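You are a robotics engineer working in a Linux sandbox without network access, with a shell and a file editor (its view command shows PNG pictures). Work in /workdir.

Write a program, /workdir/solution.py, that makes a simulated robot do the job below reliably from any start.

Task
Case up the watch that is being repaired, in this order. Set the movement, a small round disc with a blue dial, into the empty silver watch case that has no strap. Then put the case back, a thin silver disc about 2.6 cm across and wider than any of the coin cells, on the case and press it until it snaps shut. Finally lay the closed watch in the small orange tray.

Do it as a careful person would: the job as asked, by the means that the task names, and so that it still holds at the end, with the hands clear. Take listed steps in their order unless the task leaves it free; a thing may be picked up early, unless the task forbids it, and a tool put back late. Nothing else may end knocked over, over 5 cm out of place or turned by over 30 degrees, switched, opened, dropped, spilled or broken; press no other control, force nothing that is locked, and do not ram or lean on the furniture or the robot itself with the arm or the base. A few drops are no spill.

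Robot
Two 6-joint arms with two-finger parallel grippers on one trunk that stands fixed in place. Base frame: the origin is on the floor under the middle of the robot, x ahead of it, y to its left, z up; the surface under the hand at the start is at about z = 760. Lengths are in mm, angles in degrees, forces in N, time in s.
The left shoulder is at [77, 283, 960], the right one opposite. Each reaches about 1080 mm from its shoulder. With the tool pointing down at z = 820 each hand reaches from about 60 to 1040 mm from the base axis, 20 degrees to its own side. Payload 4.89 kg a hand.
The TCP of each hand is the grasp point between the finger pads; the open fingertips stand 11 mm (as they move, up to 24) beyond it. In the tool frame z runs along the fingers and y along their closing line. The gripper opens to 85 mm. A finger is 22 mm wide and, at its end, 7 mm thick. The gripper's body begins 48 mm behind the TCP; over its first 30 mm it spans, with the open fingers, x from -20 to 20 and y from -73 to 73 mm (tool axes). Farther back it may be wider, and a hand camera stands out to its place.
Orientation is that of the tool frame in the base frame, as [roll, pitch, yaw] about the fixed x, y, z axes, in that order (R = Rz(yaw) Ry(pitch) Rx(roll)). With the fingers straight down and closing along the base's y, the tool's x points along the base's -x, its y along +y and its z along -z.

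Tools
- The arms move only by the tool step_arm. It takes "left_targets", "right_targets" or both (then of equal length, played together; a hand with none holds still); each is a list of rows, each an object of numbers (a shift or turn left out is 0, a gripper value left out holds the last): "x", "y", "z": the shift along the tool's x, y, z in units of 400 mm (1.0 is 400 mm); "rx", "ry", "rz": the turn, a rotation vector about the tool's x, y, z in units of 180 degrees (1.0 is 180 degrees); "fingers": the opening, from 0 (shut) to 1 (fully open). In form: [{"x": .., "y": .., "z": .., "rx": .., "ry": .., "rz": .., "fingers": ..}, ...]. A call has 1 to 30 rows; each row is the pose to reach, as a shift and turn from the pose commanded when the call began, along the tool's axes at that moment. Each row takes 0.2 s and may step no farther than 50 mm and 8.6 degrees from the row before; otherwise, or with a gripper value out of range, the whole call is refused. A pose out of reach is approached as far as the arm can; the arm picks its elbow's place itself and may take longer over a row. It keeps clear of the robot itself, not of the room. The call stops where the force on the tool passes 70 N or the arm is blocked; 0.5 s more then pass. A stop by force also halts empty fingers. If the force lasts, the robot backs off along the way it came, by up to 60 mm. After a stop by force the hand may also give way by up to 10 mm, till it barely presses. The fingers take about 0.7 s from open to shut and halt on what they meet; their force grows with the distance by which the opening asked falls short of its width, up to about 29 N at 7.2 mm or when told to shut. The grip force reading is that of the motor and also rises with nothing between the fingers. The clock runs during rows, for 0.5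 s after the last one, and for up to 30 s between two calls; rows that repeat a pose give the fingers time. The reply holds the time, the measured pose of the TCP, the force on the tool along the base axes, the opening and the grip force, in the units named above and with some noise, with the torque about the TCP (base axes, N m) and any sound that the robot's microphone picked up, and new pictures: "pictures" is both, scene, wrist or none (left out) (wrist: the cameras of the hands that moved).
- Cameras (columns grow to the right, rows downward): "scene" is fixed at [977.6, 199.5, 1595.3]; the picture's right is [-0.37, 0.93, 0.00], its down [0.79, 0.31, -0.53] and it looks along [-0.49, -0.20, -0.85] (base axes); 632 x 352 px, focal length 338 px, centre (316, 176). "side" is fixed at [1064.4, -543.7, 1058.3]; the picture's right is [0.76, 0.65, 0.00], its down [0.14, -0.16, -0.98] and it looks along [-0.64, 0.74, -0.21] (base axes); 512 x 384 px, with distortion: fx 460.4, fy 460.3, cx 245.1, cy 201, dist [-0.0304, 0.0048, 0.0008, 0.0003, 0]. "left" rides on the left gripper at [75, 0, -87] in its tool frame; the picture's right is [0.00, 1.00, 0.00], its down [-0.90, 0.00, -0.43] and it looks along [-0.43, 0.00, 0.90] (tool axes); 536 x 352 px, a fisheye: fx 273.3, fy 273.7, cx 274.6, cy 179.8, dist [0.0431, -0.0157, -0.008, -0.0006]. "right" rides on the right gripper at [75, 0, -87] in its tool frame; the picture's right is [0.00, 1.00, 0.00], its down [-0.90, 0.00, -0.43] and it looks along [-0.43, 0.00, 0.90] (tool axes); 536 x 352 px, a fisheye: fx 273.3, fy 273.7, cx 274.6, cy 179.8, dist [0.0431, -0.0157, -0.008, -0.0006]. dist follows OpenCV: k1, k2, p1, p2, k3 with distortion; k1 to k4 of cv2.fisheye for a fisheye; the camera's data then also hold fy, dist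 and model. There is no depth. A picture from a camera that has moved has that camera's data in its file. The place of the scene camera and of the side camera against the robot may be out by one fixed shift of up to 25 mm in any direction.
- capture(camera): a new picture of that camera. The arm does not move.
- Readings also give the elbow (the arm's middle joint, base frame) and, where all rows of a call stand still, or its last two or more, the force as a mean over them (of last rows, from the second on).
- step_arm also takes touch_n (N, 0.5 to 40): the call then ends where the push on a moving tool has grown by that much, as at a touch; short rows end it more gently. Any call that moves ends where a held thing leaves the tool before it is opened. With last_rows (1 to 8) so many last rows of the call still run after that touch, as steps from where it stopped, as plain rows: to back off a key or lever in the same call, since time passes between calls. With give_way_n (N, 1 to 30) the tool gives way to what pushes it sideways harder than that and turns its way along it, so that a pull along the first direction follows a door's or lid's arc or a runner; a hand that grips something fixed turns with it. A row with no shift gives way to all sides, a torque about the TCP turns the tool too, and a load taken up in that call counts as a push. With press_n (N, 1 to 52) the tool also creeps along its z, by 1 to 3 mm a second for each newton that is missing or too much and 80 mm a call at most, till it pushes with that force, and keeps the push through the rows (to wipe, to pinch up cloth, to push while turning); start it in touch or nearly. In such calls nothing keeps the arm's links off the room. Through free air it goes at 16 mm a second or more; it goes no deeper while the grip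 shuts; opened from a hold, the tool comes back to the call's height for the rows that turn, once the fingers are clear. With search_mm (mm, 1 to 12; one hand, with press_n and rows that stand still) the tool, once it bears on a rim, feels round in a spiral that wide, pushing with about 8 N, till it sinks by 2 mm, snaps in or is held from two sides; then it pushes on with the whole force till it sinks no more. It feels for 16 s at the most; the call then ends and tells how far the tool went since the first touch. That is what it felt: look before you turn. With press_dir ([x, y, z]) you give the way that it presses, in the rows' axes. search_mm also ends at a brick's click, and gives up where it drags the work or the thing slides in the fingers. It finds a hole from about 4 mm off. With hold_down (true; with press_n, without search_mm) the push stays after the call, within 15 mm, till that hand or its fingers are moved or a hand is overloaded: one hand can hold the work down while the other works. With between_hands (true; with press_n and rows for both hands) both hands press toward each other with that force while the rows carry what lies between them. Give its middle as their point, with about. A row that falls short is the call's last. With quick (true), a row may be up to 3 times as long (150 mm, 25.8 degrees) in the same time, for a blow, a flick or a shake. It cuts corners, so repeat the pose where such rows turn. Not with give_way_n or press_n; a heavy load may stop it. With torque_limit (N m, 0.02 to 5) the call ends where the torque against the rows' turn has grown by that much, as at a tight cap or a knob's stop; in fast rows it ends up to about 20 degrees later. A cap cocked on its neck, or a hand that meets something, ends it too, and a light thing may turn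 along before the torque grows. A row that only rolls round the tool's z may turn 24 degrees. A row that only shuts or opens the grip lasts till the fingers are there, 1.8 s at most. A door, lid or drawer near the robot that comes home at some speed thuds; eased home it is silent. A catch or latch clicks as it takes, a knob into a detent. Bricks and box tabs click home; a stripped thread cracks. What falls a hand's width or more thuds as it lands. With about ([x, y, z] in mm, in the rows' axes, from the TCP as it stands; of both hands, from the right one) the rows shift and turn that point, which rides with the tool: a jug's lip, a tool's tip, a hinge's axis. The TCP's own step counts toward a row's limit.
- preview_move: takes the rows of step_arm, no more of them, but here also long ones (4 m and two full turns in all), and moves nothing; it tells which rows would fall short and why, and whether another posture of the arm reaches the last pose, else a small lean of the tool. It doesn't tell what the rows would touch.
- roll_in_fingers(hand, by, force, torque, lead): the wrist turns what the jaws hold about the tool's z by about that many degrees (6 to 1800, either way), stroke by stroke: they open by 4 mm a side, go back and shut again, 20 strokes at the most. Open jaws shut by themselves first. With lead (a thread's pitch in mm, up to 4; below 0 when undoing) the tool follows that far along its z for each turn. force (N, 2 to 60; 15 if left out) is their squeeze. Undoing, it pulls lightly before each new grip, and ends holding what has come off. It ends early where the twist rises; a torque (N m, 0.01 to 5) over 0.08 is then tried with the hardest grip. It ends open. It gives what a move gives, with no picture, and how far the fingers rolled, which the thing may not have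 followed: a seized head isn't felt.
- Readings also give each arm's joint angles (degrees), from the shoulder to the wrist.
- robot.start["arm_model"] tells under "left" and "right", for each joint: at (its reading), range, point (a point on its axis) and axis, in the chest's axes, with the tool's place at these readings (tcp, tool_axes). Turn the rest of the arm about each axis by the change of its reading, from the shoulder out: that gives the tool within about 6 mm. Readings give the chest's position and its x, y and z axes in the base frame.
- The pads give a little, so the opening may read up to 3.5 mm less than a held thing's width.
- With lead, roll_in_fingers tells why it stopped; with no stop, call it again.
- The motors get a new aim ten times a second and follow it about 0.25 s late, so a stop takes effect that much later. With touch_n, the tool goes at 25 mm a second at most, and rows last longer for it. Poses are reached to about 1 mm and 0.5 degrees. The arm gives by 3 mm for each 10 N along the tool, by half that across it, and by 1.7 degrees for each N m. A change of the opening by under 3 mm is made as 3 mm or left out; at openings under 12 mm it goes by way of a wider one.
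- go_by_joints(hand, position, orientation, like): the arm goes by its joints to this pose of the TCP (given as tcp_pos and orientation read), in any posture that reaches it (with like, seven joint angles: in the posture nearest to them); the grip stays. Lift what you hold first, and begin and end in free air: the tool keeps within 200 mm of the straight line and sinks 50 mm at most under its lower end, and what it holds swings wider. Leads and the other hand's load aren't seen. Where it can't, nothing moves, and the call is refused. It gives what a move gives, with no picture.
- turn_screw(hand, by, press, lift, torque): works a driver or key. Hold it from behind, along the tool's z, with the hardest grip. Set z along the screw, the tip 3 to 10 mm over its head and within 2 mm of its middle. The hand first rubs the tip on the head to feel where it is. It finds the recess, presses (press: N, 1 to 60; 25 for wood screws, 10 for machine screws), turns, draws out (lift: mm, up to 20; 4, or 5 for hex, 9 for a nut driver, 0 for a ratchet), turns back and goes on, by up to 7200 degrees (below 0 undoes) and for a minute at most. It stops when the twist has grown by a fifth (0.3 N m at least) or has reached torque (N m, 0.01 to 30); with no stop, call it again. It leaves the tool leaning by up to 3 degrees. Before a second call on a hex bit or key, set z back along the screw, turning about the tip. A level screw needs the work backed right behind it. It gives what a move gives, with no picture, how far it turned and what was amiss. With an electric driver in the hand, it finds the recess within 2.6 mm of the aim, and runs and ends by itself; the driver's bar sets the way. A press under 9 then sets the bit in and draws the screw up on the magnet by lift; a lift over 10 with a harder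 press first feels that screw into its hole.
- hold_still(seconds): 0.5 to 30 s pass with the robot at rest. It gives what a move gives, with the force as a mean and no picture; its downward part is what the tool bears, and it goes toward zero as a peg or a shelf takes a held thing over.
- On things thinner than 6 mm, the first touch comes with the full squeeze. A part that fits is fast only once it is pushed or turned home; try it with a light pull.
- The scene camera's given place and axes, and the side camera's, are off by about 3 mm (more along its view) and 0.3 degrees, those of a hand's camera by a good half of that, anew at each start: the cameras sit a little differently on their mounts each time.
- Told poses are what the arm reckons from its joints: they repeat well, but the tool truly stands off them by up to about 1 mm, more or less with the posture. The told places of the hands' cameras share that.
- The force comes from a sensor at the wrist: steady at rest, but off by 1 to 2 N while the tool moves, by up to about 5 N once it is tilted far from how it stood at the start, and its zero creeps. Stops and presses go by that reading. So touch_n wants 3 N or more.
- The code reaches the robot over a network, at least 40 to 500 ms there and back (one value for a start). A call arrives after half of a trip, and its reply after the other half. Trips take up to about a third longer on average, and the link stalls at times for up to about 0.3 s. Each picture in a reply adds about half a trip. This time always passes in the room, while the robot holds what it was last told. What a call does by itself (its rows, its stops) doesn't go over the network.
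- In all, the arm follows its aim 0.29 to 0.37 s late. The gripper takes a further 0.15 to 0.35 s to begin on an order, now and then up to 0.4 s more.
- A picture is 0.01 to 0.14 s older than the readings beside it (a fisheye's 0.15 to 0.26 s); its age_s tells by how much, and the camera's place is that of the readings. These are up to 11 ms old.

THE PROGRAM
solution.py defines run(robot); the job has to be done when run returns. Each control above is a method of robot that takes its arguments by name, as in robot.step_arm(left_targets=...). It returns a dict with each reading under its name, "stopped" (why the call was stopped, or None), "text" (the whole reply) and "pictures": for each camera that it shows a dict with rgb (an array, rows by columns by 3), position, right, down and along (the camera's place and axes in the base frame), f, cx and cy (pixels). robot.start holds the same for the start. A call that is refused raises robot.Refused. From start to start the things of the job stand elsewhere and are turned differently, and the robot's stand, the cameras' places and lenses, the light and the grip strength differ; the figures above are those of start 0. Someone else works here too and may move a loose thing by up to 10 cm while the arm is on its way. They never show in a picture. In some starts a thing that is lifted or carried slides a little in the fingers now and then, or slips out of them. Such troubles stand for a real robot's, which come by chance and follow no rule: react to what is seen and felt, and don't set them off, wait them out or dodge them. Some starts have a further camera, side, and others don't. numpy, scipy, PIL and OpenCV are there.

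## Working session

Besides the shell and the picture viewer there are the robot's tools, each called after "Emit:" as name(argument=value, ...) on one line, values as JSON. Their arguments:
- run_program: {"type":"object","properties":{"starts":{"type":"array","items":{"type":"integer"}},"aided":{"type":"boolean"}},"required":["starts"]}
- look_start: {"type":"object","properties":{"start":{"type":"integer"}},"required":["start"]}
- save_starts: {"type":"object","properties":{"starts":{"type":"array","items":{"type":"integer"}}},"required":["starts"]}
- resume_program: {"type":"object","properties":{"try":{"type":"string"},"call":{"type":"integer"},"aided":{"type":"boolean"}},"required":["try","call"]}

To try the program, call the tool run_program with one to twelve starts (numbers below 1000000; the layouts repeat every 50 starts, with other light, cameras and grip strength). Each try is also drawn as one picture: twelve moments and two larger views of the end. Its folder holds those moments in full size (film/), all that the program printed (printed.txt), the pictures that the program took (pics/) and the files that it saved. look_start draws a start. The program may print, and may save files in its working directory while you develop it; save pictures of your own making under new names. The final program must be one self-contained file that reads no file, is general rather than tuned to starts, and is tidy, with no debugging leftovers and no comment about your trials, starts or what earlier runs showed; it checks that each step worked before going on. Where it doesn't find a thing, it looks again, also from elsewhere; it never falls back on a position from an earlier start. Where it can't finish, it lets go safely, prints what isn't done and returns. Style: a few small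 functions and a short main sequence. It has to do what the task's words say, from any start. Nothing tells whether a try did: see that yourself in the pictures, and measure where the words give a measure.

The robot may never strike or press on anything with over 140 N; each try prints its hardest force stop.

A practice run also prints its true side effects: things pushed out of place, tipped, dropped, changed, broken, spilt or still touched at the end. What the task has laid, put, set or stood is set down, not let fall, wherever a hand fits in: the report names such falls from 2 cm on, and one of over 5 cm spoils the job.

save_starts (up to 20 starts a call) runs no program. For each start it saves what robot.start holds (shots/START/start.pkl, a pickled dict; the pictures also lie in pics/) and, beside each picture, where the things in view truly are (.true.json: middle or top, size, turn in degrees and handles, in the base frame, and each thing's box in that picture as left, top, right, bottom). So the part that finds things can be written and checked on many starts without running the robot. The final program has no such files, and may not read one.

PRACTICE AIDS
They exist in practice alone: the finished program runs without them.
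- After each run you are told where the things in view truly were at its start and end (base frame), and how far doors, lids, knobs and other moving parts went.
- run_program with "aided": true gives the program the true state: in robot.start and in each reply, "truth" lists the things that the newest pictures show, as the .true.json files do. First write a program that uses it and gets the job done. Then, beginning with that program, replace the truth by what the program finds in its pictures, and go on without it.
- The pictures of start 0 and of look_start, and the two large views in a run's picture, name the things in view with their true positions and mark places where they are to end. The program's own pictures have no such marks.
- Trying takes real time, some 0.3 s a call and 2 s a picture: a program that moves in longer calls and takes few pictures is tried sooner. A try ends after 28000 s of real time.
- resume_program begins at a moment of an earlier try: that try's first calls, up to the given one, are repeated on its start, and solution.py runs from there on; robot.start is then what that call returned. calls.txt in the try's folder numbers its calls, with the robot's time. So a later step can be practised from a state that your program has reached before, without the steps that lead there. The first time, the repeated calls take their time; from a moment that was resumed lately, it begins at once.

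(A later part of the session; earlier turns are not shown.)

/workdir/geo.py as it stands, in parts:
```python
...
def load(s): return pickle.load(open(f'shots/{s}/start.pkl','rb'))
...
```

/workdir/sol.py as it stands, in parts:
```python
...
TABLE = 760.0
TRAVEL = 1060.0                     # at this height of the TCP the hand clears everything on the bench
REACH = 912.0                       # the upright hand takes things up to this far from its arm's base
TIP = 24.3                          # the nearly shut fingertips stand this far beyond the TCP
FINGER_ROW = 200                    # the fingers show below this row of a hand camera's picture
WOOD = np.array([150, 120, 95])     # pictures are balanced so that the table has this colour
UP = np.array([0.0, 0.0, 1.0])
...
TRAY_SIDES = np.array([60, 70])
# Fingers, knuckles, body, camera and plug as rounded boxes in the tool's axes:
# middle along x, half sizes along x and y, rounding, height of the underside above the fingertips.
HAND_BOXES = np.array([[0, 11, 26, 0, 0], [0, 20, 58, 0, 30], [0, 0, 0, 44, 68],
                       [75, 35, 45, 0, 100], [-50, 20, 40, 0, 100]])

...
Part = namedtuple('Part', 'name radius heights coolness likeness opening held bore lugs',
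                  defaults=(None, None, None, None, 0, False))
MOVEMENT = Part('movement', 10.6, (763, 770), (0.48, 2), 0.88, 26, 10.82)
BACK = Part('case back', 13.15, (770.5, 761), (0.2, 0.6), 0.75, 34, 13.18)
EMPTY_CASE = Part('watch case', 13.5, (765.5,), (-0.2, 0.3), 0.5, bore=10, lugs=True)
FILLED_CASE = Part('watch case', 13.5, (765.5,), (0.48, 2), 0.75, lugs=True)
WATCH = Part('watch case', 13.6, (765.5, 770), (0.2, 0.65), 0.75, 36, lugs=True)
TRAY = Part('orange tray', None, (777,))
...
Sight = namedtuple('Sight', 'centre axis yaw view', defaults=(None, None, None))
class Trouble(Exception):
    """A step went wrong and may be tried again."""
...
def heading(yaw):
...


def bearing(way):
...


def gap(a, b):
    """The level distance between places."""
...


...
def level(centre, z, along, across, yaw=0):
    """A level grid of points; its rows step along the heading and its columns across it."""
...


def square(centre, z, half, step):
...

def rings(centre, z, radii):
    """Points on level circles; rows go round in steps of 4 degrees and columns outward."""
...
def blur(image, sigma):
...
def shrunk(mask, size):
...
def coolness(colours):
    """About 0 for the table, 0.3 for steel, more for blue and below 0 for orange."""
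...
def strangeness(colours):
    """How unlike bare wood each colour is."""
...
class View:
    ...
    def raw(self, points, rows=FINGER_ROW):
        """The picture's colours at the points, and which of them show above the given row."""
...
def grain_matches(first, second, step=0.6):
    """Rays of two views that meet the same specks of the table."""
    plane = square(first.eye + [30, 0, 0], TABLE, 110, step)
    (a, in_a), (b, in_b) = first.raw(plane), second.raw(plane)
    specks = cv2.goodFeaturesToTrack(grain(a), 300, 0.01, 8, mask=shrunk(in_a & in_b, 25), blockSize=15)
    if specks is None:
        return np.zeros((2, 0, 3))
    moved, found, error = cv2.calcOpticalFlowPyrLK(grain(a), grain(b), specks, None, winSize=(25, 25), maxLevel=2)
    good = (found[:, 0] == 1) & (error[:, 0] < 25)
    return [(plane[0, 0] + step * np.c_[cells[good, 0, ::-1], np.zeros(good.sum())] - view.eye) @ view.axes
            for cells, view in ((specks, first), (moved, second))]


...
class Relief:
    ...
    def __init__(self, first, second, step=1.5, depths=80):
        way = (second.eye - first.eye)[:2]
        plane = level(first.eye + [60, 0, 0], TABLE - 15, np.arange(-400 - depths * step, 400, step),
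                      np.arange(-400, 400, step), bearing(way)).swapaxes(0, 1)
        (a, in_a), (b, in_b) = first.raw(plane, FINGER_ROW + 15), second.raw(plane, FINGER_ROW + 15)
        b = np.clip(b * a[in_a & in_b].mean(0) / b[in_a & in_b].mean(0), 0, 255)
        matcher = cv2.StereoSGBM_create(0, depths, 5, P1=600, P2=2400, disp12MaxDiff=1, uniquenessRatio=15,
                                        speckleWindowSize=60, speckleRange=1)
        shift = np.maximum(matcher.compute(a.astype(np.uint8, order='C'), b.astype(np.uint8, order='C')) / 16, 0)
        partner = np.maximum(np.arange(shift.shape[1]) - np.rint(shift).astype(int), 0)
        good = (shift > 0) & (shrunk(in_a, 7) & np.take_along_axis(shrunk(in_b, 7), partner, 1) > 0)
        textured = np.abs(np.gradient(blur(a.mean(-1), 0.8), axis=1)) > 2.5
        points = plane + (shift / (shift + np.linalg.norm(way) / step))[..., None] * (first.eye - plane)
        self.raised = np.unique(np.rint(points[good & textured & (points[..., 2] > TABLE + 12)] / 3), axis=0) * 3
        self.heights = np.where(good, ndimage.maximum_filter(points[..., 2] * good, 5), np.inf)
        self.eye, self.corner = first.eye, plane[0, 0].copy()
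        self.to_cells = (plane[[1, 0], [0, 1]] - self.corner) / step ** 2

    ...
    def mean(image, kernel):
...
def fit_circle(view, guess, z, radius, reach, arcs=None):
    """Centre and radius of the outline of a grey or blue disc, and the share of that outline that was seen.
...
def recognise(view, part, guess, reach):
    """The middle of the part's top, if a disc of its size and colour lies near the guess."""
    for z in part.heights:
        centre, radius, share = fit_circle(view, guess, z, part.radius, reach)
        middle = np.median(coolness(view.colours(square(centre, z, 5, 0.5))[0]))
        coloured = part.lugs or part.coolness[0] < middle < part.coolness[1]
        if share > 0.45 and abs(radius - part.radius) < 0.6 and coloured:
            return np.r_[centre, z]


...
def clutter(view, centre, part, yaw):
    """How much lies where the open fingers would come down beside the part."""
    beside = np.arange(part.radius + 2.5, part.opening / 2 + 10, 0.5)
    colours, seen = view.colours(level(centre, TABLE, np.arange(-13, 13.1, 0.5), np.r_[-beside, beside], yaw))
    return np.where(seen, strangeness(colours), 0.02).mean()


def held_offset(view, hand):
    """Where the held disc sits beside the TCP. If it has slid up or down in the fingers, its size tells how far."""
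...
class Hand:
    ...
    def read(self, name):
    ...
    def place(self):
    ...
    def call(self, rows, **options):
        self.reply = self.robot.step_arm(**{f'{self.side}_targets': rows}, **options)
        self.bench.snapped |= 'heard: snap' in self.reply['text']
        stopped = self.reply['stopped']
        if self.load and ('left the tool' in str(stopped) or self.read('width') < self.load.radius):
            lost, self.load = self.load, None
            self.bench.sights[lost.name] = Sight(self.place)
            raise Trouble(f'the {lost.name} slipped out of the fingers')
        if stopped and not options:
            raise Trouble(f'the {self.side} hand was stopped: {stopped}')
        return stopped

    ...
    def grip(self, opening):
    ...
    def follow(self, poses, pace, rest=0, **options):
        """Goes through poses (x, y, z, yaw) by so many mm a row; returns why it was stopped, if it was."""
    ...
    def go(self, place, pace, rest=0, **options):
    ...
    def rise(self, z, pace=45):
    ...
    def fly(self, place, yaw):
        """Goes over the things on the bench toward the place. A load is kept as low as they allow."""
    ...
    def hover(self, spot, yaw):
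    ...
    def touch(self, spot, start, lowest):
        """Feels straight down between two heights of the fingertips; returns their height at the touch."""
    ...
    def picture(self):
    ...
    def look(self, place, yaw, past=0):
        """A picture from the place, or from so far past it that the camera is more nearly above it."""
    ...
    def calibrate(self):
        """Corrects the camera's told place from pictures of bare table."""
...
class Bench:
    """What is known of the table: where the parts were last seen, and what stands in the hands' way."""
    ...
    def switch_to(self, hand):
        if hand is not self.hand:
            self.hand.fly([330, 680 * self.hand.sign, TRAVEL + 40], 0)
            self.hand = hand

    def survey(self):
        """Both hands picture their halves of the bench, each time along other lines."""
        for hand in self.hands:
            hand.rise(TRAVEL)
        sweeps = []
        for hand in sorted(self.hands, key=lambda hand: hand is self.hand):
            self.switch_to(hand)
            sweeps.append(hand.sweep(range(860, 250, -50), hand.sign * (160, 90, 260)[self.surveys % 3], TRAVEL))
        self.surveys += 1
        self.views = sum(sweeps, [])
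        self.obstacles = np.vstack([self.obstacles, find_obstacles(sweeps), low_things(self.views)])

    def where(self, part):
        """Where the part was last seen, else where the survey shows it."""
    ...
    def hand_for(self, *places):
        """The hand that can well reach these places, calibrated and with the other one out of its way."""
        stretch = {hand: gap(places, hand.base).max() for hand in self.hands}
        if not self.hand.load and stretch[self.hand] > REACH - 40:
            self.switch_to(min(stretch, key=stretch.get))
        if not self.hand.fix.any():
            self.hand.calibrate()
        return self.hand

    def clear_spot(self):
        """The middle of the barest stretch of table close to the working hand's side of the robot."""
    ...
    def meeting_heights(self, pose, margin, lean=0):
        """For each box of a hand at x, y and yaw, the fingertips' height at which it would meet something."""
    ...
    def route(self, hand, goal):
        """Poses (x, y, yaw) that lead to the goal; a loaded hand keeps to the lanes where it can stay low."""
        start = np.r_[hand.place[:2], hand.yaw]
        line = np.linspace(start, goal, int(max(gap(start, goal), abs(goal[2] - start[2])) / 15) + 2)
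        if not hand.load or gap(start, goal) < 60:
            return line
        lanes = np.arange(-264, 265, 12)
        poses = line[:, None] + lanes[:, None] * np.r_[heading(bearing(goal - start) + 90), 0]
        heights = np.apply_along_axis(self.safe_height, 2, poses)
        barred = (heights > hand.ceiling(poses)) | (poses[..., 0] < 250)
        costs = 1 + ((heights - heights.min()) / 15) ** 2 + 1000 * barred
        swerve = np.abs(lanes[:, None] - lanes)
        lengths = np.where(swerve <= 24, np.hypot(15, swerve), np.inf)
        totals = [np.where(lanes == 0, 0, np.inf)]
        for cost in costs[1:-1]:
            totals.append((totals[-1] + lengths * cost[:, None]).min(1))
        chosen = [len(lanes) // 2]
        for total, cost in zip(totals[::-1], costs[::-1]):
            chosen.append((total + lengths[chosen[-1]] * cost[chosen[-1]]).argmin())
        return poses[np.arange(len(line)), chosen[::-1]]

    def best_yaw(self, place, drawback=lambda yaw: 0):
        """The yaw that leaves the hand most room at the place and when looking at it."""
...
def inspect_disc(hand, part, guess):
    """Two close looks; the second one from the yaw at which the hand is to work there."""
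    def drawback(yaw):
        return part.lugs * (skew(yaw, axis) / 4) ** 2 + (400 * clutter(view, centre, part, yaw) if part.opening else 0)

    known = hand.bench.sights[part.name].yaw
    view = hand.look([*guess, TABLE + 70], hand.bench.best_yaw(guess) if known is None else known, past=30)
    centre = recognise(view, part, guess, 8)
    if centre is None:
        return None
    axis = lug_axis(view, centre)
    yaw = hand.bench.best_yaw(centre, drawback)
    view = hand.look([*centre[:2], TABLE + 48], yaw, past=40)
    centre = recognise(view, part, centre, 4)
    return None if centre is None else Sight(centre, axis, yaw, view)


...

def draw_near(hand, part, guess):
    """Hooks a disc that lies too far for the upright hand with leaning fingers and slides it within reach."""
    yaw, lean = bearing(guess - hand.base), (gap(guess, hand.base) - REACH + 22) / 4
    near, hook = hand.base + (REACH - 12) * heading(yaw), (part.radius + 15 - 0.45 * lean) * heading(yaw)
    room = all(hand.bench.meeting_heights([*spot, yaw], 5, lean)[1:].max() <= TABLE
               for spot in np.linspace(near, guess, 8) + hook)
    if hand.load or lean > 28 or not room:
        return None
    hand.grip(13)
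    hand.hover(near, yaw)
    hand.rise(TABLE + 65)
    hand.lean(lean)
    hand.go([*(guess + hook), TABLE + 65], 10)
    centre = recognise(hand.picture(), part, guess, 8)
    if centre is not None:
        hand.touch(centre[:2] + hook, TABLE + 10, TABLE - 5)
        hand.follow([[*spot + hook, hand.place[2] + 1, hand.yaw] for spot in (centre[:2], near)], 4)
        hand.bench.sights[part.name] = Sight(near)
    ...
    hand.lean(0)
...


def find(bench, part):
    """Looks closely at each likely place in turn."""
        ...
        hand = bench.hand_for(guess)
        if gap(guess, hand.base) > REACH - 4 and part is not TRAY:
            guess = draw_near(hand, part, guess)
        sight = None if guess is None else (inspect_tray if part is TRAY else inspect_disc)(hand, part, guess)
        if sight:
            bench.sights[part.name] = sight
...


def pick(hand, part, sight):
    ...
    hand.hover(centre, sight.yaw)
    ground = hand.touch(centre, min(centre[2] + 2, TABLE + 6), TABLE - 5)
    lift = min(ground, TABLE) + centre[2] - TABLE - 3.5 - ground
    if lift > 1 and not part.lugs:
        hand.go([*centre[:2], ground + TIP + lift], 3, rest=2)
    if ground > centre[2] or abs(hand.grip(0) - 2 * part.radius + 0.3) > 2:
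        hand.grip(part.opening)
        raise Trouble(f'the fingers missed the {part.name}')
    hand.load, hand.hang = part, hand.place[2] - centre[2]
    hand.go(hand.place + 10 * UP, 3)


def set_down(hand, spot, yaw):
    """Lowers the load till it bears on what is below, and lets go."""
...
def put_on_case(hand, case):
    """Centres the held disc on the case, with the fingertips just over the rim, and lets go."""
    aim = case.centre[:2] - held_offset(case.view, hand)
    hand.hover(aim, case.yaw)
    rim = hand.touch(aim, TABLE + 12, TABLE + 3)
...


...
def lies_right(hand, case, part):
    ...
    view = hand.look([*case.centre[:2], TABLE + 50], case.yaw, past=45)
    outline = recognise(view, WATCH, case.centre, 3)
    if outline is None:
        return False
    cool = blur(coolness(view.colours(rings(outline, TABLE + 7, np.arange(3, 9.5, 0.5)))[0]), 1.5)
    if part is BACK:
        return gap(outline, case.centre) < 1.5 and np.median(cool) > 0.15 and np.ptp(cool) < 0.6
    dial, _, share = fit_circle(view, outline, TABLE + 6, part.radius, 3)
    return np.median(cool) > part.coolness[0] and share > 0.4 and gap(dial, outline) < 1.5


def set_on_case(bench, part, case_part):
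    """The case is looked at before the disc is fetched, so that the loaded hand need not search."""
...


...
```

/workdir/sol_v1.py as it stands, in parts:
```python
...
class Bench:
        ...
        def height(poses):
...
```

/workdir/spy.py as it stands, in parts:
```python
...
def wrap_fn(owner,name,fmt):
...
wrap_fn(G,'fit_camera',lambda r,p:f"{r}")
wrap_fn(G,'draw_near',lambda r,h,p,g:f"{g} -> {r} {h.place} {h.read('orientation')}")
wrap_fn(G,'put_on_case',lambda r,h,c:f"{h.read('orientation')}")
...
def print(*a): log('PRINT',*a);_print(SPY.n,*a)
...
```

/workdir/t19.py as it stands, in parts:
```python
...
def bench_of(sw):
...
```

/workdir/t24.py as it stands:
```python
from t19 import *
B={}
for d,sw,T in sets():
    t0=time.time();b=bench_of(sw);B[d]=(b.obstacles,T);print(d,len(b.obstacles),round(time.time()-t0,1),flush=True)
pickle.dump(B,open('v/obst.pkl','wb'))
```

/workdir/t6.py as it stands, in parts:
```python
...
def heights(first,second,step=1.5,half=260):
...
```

View /workdir/v/a.png

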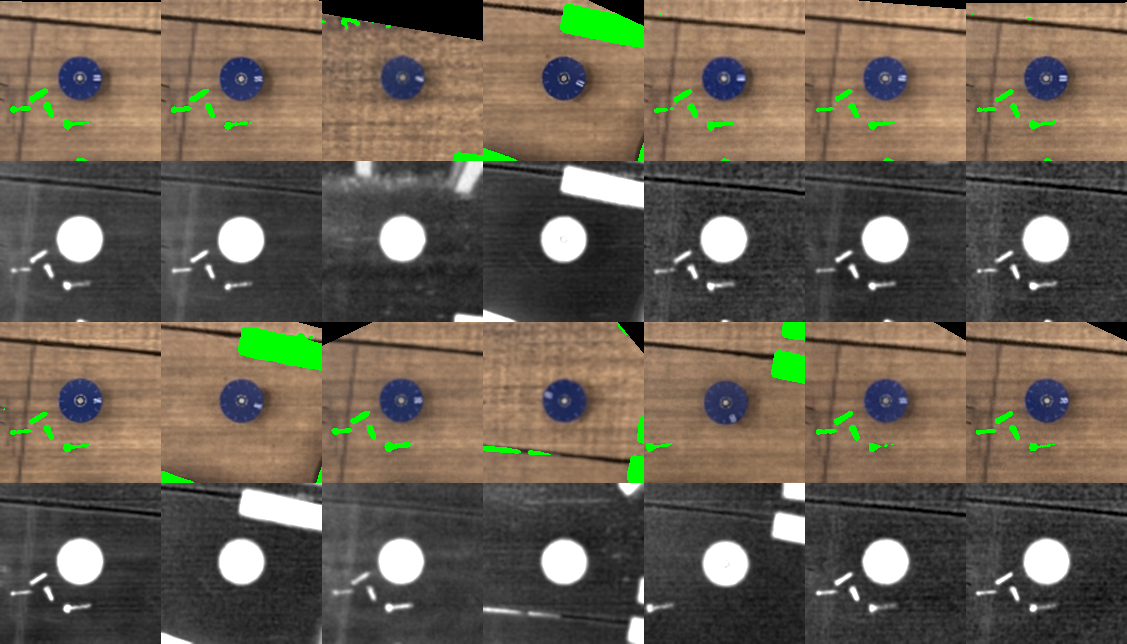

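```bash
cd /workdir && python - <<'EOF'
s=open('sol.py').read()
def rep(a,b,n=1):
    global s
    assert s.count(a)==n,(s.count(a),a)
    s=s.replace(a,b)
rep('''# Fingers, knuckles, body, camera and plug as rounded boxes in the tool's axes:''','''# Fingers, links, knuckles, body, and camera with plug as rounded boxes in the tool's axes:''')
rep('''np.array([[0, 11, 26, 0, 0], [0, 20, 58, 0, 30], [0, 0, 0, 44, 68],
                       [75, 35, 45, 0, 100], [-50, 20, 40, 0, 100]])''','''np.array([[0, 12, 30, 0, 0], [0, 17, 54, 0, 40], [0, 20, 73, 0, 66], [0, 0, 0, 41, 126],
                       [22, 82, 19, 0, 110]])''')
rep("10.6, (763, 770), (0.48, 2)","10.65, (763, 770, 777, 784, 791), (0.48, 2)")
rep("FILLED_CASE = Part('watch case', 13.5, (765.5,), (0.48, 2), 0.75, lugs=True)","FILLED_CASE = Part('watch case', 10.7, (766,), (0.48, 2), 0.75, lugs=True)")
rep("first.raw(plane, FINGER_ROW + 15), second.raw(plane, FINGER_ROW + 15)","first.raw(plane), second.raw(plane)")
rep('''    """The middle of the part's top, if a disc of its size and colour lies near the guess."""
    for z in part.heights:
        centre, radius, share = fit_circle(view, guess, z, part.radius, reach)
        middle = np.median(coolness(view.colours(square(centre, z, 5, 0.5))[0]))
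        coloured = part.lugs or part.coolness[0] < middle < part.coolness[1]
        if share > 0.45 and abs(radius - part.radius) < 0.6 and coloured:
            return np.r_[centre, z]
''','''    """The middle of the part's top, if a disc of its size and colour lies near the guess; its size tells its height."""
    found = []
    for z in part.heights:
        centre, radius, share = fit_circle(view, guess, z, part.radius, reach)
        middle = np.median(coolness(view.colours(square(centre, z, 5, 0.5))[0]))
        coloured = part in (EMPTY_CASE, WATCH) or part.coolness[0] < middle < part.coolness[1]
        if share > 0.45 and abs(radius - part.radius) < 0.6 and coloured:
            found.append((abs(radius - part.radius) + 0.03 * (z - part.heights[0]), *centre, z))
    return np.array(min(found)[1:]) if found else None


def rim_middle(view, guess):
    """The middle of a case's rim. Reflections can mislead, so it has to lie close to the guess."""
    centre, _, _ = fit_circle(view, guess, EMPTY_CASE.heights[0], EMPTY_CASE.radius, 1)
    return centre if gap(centre, guess) < 1 else guess[:2]
''')
rep('''    """How much lies where the open fingers would come down beside the part."""
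    beside = np.arange(part.radius + 2.5, part.opening / 2 + 10, 0.5)
    colours, seen = view.colours(level(centre, TABLE, np.arange(-13, 13.1, 0.5), np.r_[-beside, beside], yaw))
    return np.where(seen, strangeness(colours), 0.02).mean()
''','''    """How much lies where the open fingers would come down beside the part, be it as fine as a watch hand."""
    plane = square(centre, TABLE, 40, 0.5)
    colours, seen = view.colours(plane)
    pale = blur(coolness(colours) * colours.mean(-1) / WOOD.mean(), 1) > 0.1
    litter = (pale | (shrunk(strangeness(colours) > 0.2, 7) > 0)) & seen & (gap(plane, centre) > part.radius + 3)
    along, across = np.abs((plane[litter] - centre)[:, :2] @ heading([yaw, yaw + 90])).T
    clearance = np.hypot(np.maximum(along - 11, 0), np.maximum(across - part.opening / 2 - 7, 0))
    return np.sqrt(np.exp(-clearance / 1.5).sum())
''')
rep("(400 * clutter(view, centre, part, yaw) if part.opening else 0)","(5 * clutter(view, centre, part, yaw) if part.opening else 0)")
rep("or self.read('width') < self.load.radius):","or self.read('width') < 0.8):")
rep('''            self.hand.fly([330, 680 * self.hand.sign, TRAVEL + 40], 0)
            self.hand = hand
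''','''            self.hand.fly([730, 440 * self.hand.sign, TRAVEL + 40], 0)
            self.hand = hand

    def use(self, hand):
        """Makes the hand the working one, calibrated and with the other one out of its way."""
        self.switch_to(hand)
        if not hand.fix.any():
            hand.calibrate()
        return hand
''')
rep('''            hand.rise(TRAVEL)
        sweeps = []''','''            hand.rise(TRAVEL)
            hand.grip(MOVEMENT.opening)
        sweeps = []''')
rep('''        """The hand that can well reach these places, calibrated and with the other one out of its way."""
        stretch = {hand: gap(places, hand.base).max() for hand in self.hands}
        if not self.hand.load and stretch[self.hand] > REACH - 40:
            self.switch_to(min(stretch, key=stretch.get))
        if not self.hand.fix.any():
            self.hand.calibrate()
        return self.hand
''','''        """The working hand, unless the other one gets to these places with less strain."""
        def strain(hand):
            too_far = gap(places, hand.base).max() - (REACH - 40)
            near_other_arm = 250 - gap(places, hand.base * [1, -1]).min()
            return max(too_far, near_other_arm, 0), hand is not self.hand
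        return self.use(self.hand if self.hand.load else min(self.hands, key=strain))
''')
rep('''a loaded hand keeps to the lanes where it can stay low."""''','''a loaded hand keeps low and over bare table."""''')
rep('''        costs = 1 + ((heights - heights.min()) / 15) ** 2 + 1000 * barred
''','''        littered = np.exp(-(spatial.KDTree(self.obstacles[:, :2]).query(poses[..., :2])[0] / 12) ** 2)
        costs = 1 + ((heights - heights.min()) / 15) ** 2 + 6 * littered + 1000 * barred
''')
rep("view = hand.look([*centre[:2], TABLE + 48], yaw, past=40)","view = hand.look(centre + 44 * UP, yaw, past=40)")
a=s.index('def draw_near');b=s.index('def find(bench')
s=s[:a]+'''def draw_near(bench, part, guess):
    """Hooks a disc that lies too far for the upright hands with leaning fingers and slides it within reach."""
    for hand in sorted(bench.hands, key=lambda hand: gap(guess, hand.base)):
        yaw, lean = bearing(guess - hand.base), max(gap(guess, hand.base) - REACH + 22, 0) / 4
        near, hook = hand.base + (REACH - 12) * heading(yaw), (part.radius + 15 - 0.45 * lean) * heading(yaw)
        spots = np.linspace(near, guess, 8) + hook
        if lean < 28 and all(bench.meeting_heights([*spot, yaw], 5, lean)[1:].max() <= TABLE for spot in spots):
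            break
    else:
        return None
    bench.use(hand).grip(13)
    hand.hover(near, yaw)
    hand.rise(TABLE + 65)
    hand.lean(lean)
    hand.go([*(guess + hook), TABLE + 65], 10)
    centre = recognise(hand.picture(), part, guess, 8)
    if centre is not None:
        hand.touch(centre[:2] + hook, TABLE + 10, TABLE - 5)
        hand.follow([[*spot + hook, hand.place[2] + 1, hand.yaw] for spot in (centre[:2], near)], 4)
        bench.sights[part.name] = Sight(near)
    hand.follow([[*spot, TABLE + 65, hand.yaw] for spot in (hand.place[:2], near)], 10)
    hand.lean(0)
    return None if centre is None else near


'''+s[b:]
rep('''        if gap(guess, hand.base) > REACH - 4 and part is not TRAY:
            guess = draw_near(hand, part, guess)
        sight = None if guess is None else (inspect_tray if part is TRAY else inspect_disc)(hand, part, guess)
''','''        if gap(guess, hand.base) > REACH - 4 and part is not TRAY and not hand.load:
            guess = draw_near(bench, part, guess)
        sight = None if guess is None else (inspect_tray if part is TRAY else inspect_disc)(bench.hand, part, guess)
''')
rep('''    ground = hand.touch(centre, min(centre[2] + 2, TABLE + 6), TABLE - 5)
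    lift = min(ground, TABLE) + centre[2] - TABLE - 3.5 - ground
    if lift > 1 and not part.lugs:
        hand.go([*centre[:2], ground + TIP + lift], 3, rest=2)
    if ground > centre[2] or abs''','''    ground = hand.touch(centre, centre[2] + 3, TABLE - 5)
    if part is BACK:
        hand.go([*centre[:2], min(ground, TABLE) + centre[2] - TABLE - 3.5 + TIP], 3, rest=2)
    if ground > centre[2] + 2 or abs''')
rep("hand.load, hand.hang = part, hand.place[2] - centre[2]","hand.load, hand.hang = part, hand.place[2] - max(centre[2], ground + 3)")
rep('''    aim = case.centre[:2] - held_offset(case.view, hand)
''','''    if hand.read('width') < hand.load.radius:
        set_down(hand, hand.bench.clear_spot(), hand.yaw)
        raise Trouble('the disc has turned over in the fingers')
    aim = rim_middle(case.view, case.centre) - held_offset(case.view, hand)
''')
a=s.index('    outline = recognise(view, WATCH, case.centre, 3)');b=s.index('def set_on_case')
s=s[:a]+'''    outline = recognise(view, WATCH, case.centre, 3)
    if part is MOVEMENT:
        dial = recognise(view, FILLED_CASE, case.centre, 3)
        return dial is not None and any(rim is not None and gap(dial, rim) < 1.4 for rim in (case.centre, outline))
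    cool = blur(coolness(view.colours(rings(case.centre, TABLE + 7, np.arange(3, 9, 0.5)))[0]), 1.5)
    return outline is not None and gap(outline, case.centre) < 1.8 and np.median(cool) > 0.15 and np.ptp(cool) < 0.6


'''+s[b:]
open('sol.py','w').write(s)
EOF
python t24.py > /dev/null; python t25.py
```

```text
022_start10 | yaw 0 0 ends 18 18 max 37 mean 22 len 670 | yaw 0 5 ends 18 35 max 35 mean 15 len 458
022_start15 | yaw 10 0 ends 18 28 max 40 mean 25 len 541 | yaw 0 0 ends 28 34 max 34 mean 17 len 438
022_start18 | yaw 0 0 ends 18 25 max 37 mean 24 len 499 | yaw 0 0 ends 25 31 max 31 mean 16 len 506
022_start20 | yaw -55 0 ends 26 28 max 28 mean 15 len 442 | yaw 0 -30 ends 28 34 max 34 mean 16 len 498
022_start21 | yaw 0 0 ends 18 28 max 34 mean 22 len 658 | yaw 0 0 ends 28 31 max 31 mean 26 len 149
022_start32 | yaw 0 -15 ends 18 28 max 37 mean 23 len 646 | yaw -15 -50 ends 28 37 max 37 mean 16 len 569
022_start36 | yaw -5 0 ends 18 22 max 31 mean 23 len 503 | yaw 0 -15 ends 22 28 max 28 mean 18 len 260
022_start39 | yaw 0 0 ends 18 28 max 37 mean 22 len 702 | yaw 0 -15 ends 28 31 max 31 mean 23 len 172
022_start7 | yaw 0 0 ends 18 25 max 34 mean 24 len 533 | yaw 0 80 ends 25 31 max 31 mean 26 len 150
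022_start9 | yaw 0 0 ends 18 18 max 34 mean 20 len 678 | yaw 0 10 ends 18 34 max 34 mean 24 len 146
023_start3 | yaw 0 0 ends 18 25 max 37 mean 29 len 447 | yaw 0 0 ends 25 34 max 34 mean 30 len 125
024_start10 | yaw 0 0 ends 18 22 max 37 mean 23 len 657 | yaw 0 0 ends 22 41 max 41 mean 15 len 458
024_start13 | yaw 5 0 ends 18 22 max 34 mean 22 len 583 | yaw 0 0 ends 22 28 max 28 mean 22 len 159
024_start17 | yaw 45 0 ends 28 22 max 31 mean 23 len 530 | yaw 0 15 ends 22 25 max 25 mean 17 len 314
024_start20 | yaw -55 0 ends 26 18 max 26 mean 14 len 442 | yaw 0 -30 ends 18 31 max 34 mean 16 len 493
024_start26 | yaw -10 75 ends 18 25 max 31 mean 20 len 615 | yaw 75 95 ends 25 34 max 34 mean 16 len 641
024_start35 | yaw 0 0 ends 18 25 max 46 mean 23 len 608 | yaw 0 85 ends 25 31 max 34 mean 16 len 351
024_start4 | yaw 0 0 ends 18 28 max 37 mean 24 len 547 | yaw 0 0 ends 28 31 max 31 mean 16 len 409
024_start54 | yaw 0 0 ends 18 22 max 34 mean 23 len 524 | yaw 0 0 ends 22 34 max 34 mean 16 len 409
```

```bash
cd /workdir && python - <<'EOF'
s=open('sol.py').read()
def rep(a,b,n=1):
    global s
    assert s.count(a)==n,(s.count(a),a)
    s=s.replace(a,b)
rep('''    return centre if gap(centre, guess) < 1 else guess[:2]
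''','''    return np.r_[centre, guess[2]] if gap(centre, guess) < 1 else guess
''')
rep("    aim = rim_middle(case.view, case.centre) - held_offset(case.view, hand)","    aim = case.centre[:2] - held_offset(case.view, hand)")
rep("    return None if centre is None else Sight(centre, axis, yaw, view)","    return None if centre is None else Sight(rim_middle(view, centre) if part.lugs else centre, axis, yaw, view)")
rep("gap(outline, case.centre) < 1.8","gap(outline, case.centre) < 1.5")
open('sol.py','w').write(s)
s=open('spy.py').read()
rep('''wrap_fn(G,'draw_near',lambda r,h,p,g:f"{g} -> {r} {h.place} {h.read('orientation')}")''','''wrap_fn(G,'draw_near',lambda r,b,p,g:f"{g} -> {r} {b.hand.side} {b.hand.place} {b.hand.read('orientation')}")''')
open('spy.py','w').write(s)
EOF
cat > t33.py <<'EOF'
from t29 import *
import os
L=pickle.load(open('v/first.pkl','rb'));B=pickle.load(open('v/obst.pkl','rb'))
for d,n,v,m in L:
    if 'runs/'+d not in B:
        K=pickle.load(open(f'runs/{d}/keep.pkl','rb'));B['runs/'+d]=(bench_of([[p for n,p,T in K[:13]],[p for n,p,T in K[13:26]]]).obstacles,K[25][2])
    b=Bench(R);b.obstacles=B['runs/'+d][0];b.hand.reply={'left_tcp_pos':[*m[:2],800],'left_orientation':[180,0,180]}
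    c=recognise(v,MOVEMENT,m,8)
    y=b.best_yaw(c,lambda yaw:5*clutter(v,c,MOVEMENT,yaw))
    print(d,n,c,m,y,round(clutter(v,c,MOVEMENT,y),1),b.meeting_heights([*c[:2],y],5)-TABLE,b.meeting_heights([*c[:2],y],20)-TABLE)
pickle.dump(B,open('v/obst.pkl','wb'))
EOF
python t33.py
```

```text
023_start3 112 [817.02  58.31 763.  ] [817.  59. 762.] -40 2.1 [10.  0.  0.  0.  0.] [23.  0.  0.  0.  0.]
023_start3 116 [817.08  58.35 763.  ] [817.  59. 762.] -40 2.0 [10.  0.  0.  0.  0.] [23.  0.  0.  0.  0.]
024_start10 130 [899.3  122.51 763.  ] [899. 124. 762.] 40 0.0 [0. 0. 0. 0. 0.] [0. 0. 0. 0. 0.]
024_start26 114 [806.13   3.48 763.  ] [806.   3. 762.] -15 0.2 [10.  0.  0.  0.  0.] [10.  0.  0.  0.  0.]
024_start35 113 [868.32 158.83 763.  ] [867. 159. 762.] -35 2.2 [10.  0.  0.  0.  0.] [23.  0.  0.  0.  0.]
024_start4 113 [816.81 157.67 763.  ] [817. 159. 762.] -35 2.1 [10.  0.  0.  0.  0.] [23.  0.  0.  0.  0.]
024_start54 113 [817.98 159.31 763.  ] [817. 159. 762.] -35 2.1 [10.  0.  0.  0.  0.] [20.  0.  0.  0.  0.]
033_start1 146 [818.29 110.38 763.  ] [817. 109. 762.] -35 1.9 [10.  0.  0.  0.  0.] [20.  0.  0.  0.  0.]
033_start26 123 [805.18   2.83 763.  ] [806.   3. 762.] -25 0.2 [10.  0.  0.  0.  0.] [11.  0.  0.  0.  0.]
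034_start10 122 [817.87 157.03 763.  ] [817. 159. 762.] -35 2.5 [10.  0.  0.  0.  0.] [23.  0.  0.  0.  0.]
034_start13 158 [869.68 -13.55 763.  ] [869. -13. 762.] 65 0.6 [0. 0. 0. 0. 0.] [0. 0. 0. 0. 0.]
034_start17 122 [866.76  26.89 763.  ] [867.  28. 762.] 95 0.1 [10.  0.  0.  0.  0.] [20.  0.  0.  0.  0.]
034_start35 122 [868.52 158.48 763.  ] [867. 159. 762.] -40 1.7 [10.  0.  0.  0.  0.] [23.  0.  0.  0.  0.]
034_start54 147 [817.51 159.5  763.  ] [817. 159. 762.] -40 1.6 [10.  0.  0.  0.  0.] [23.  0.  0.  0.  0.]
```

```bash
cd /workdir && cat sol.py spy.py > solution.py && python -c "import solution"
```

```text
(no output)
```

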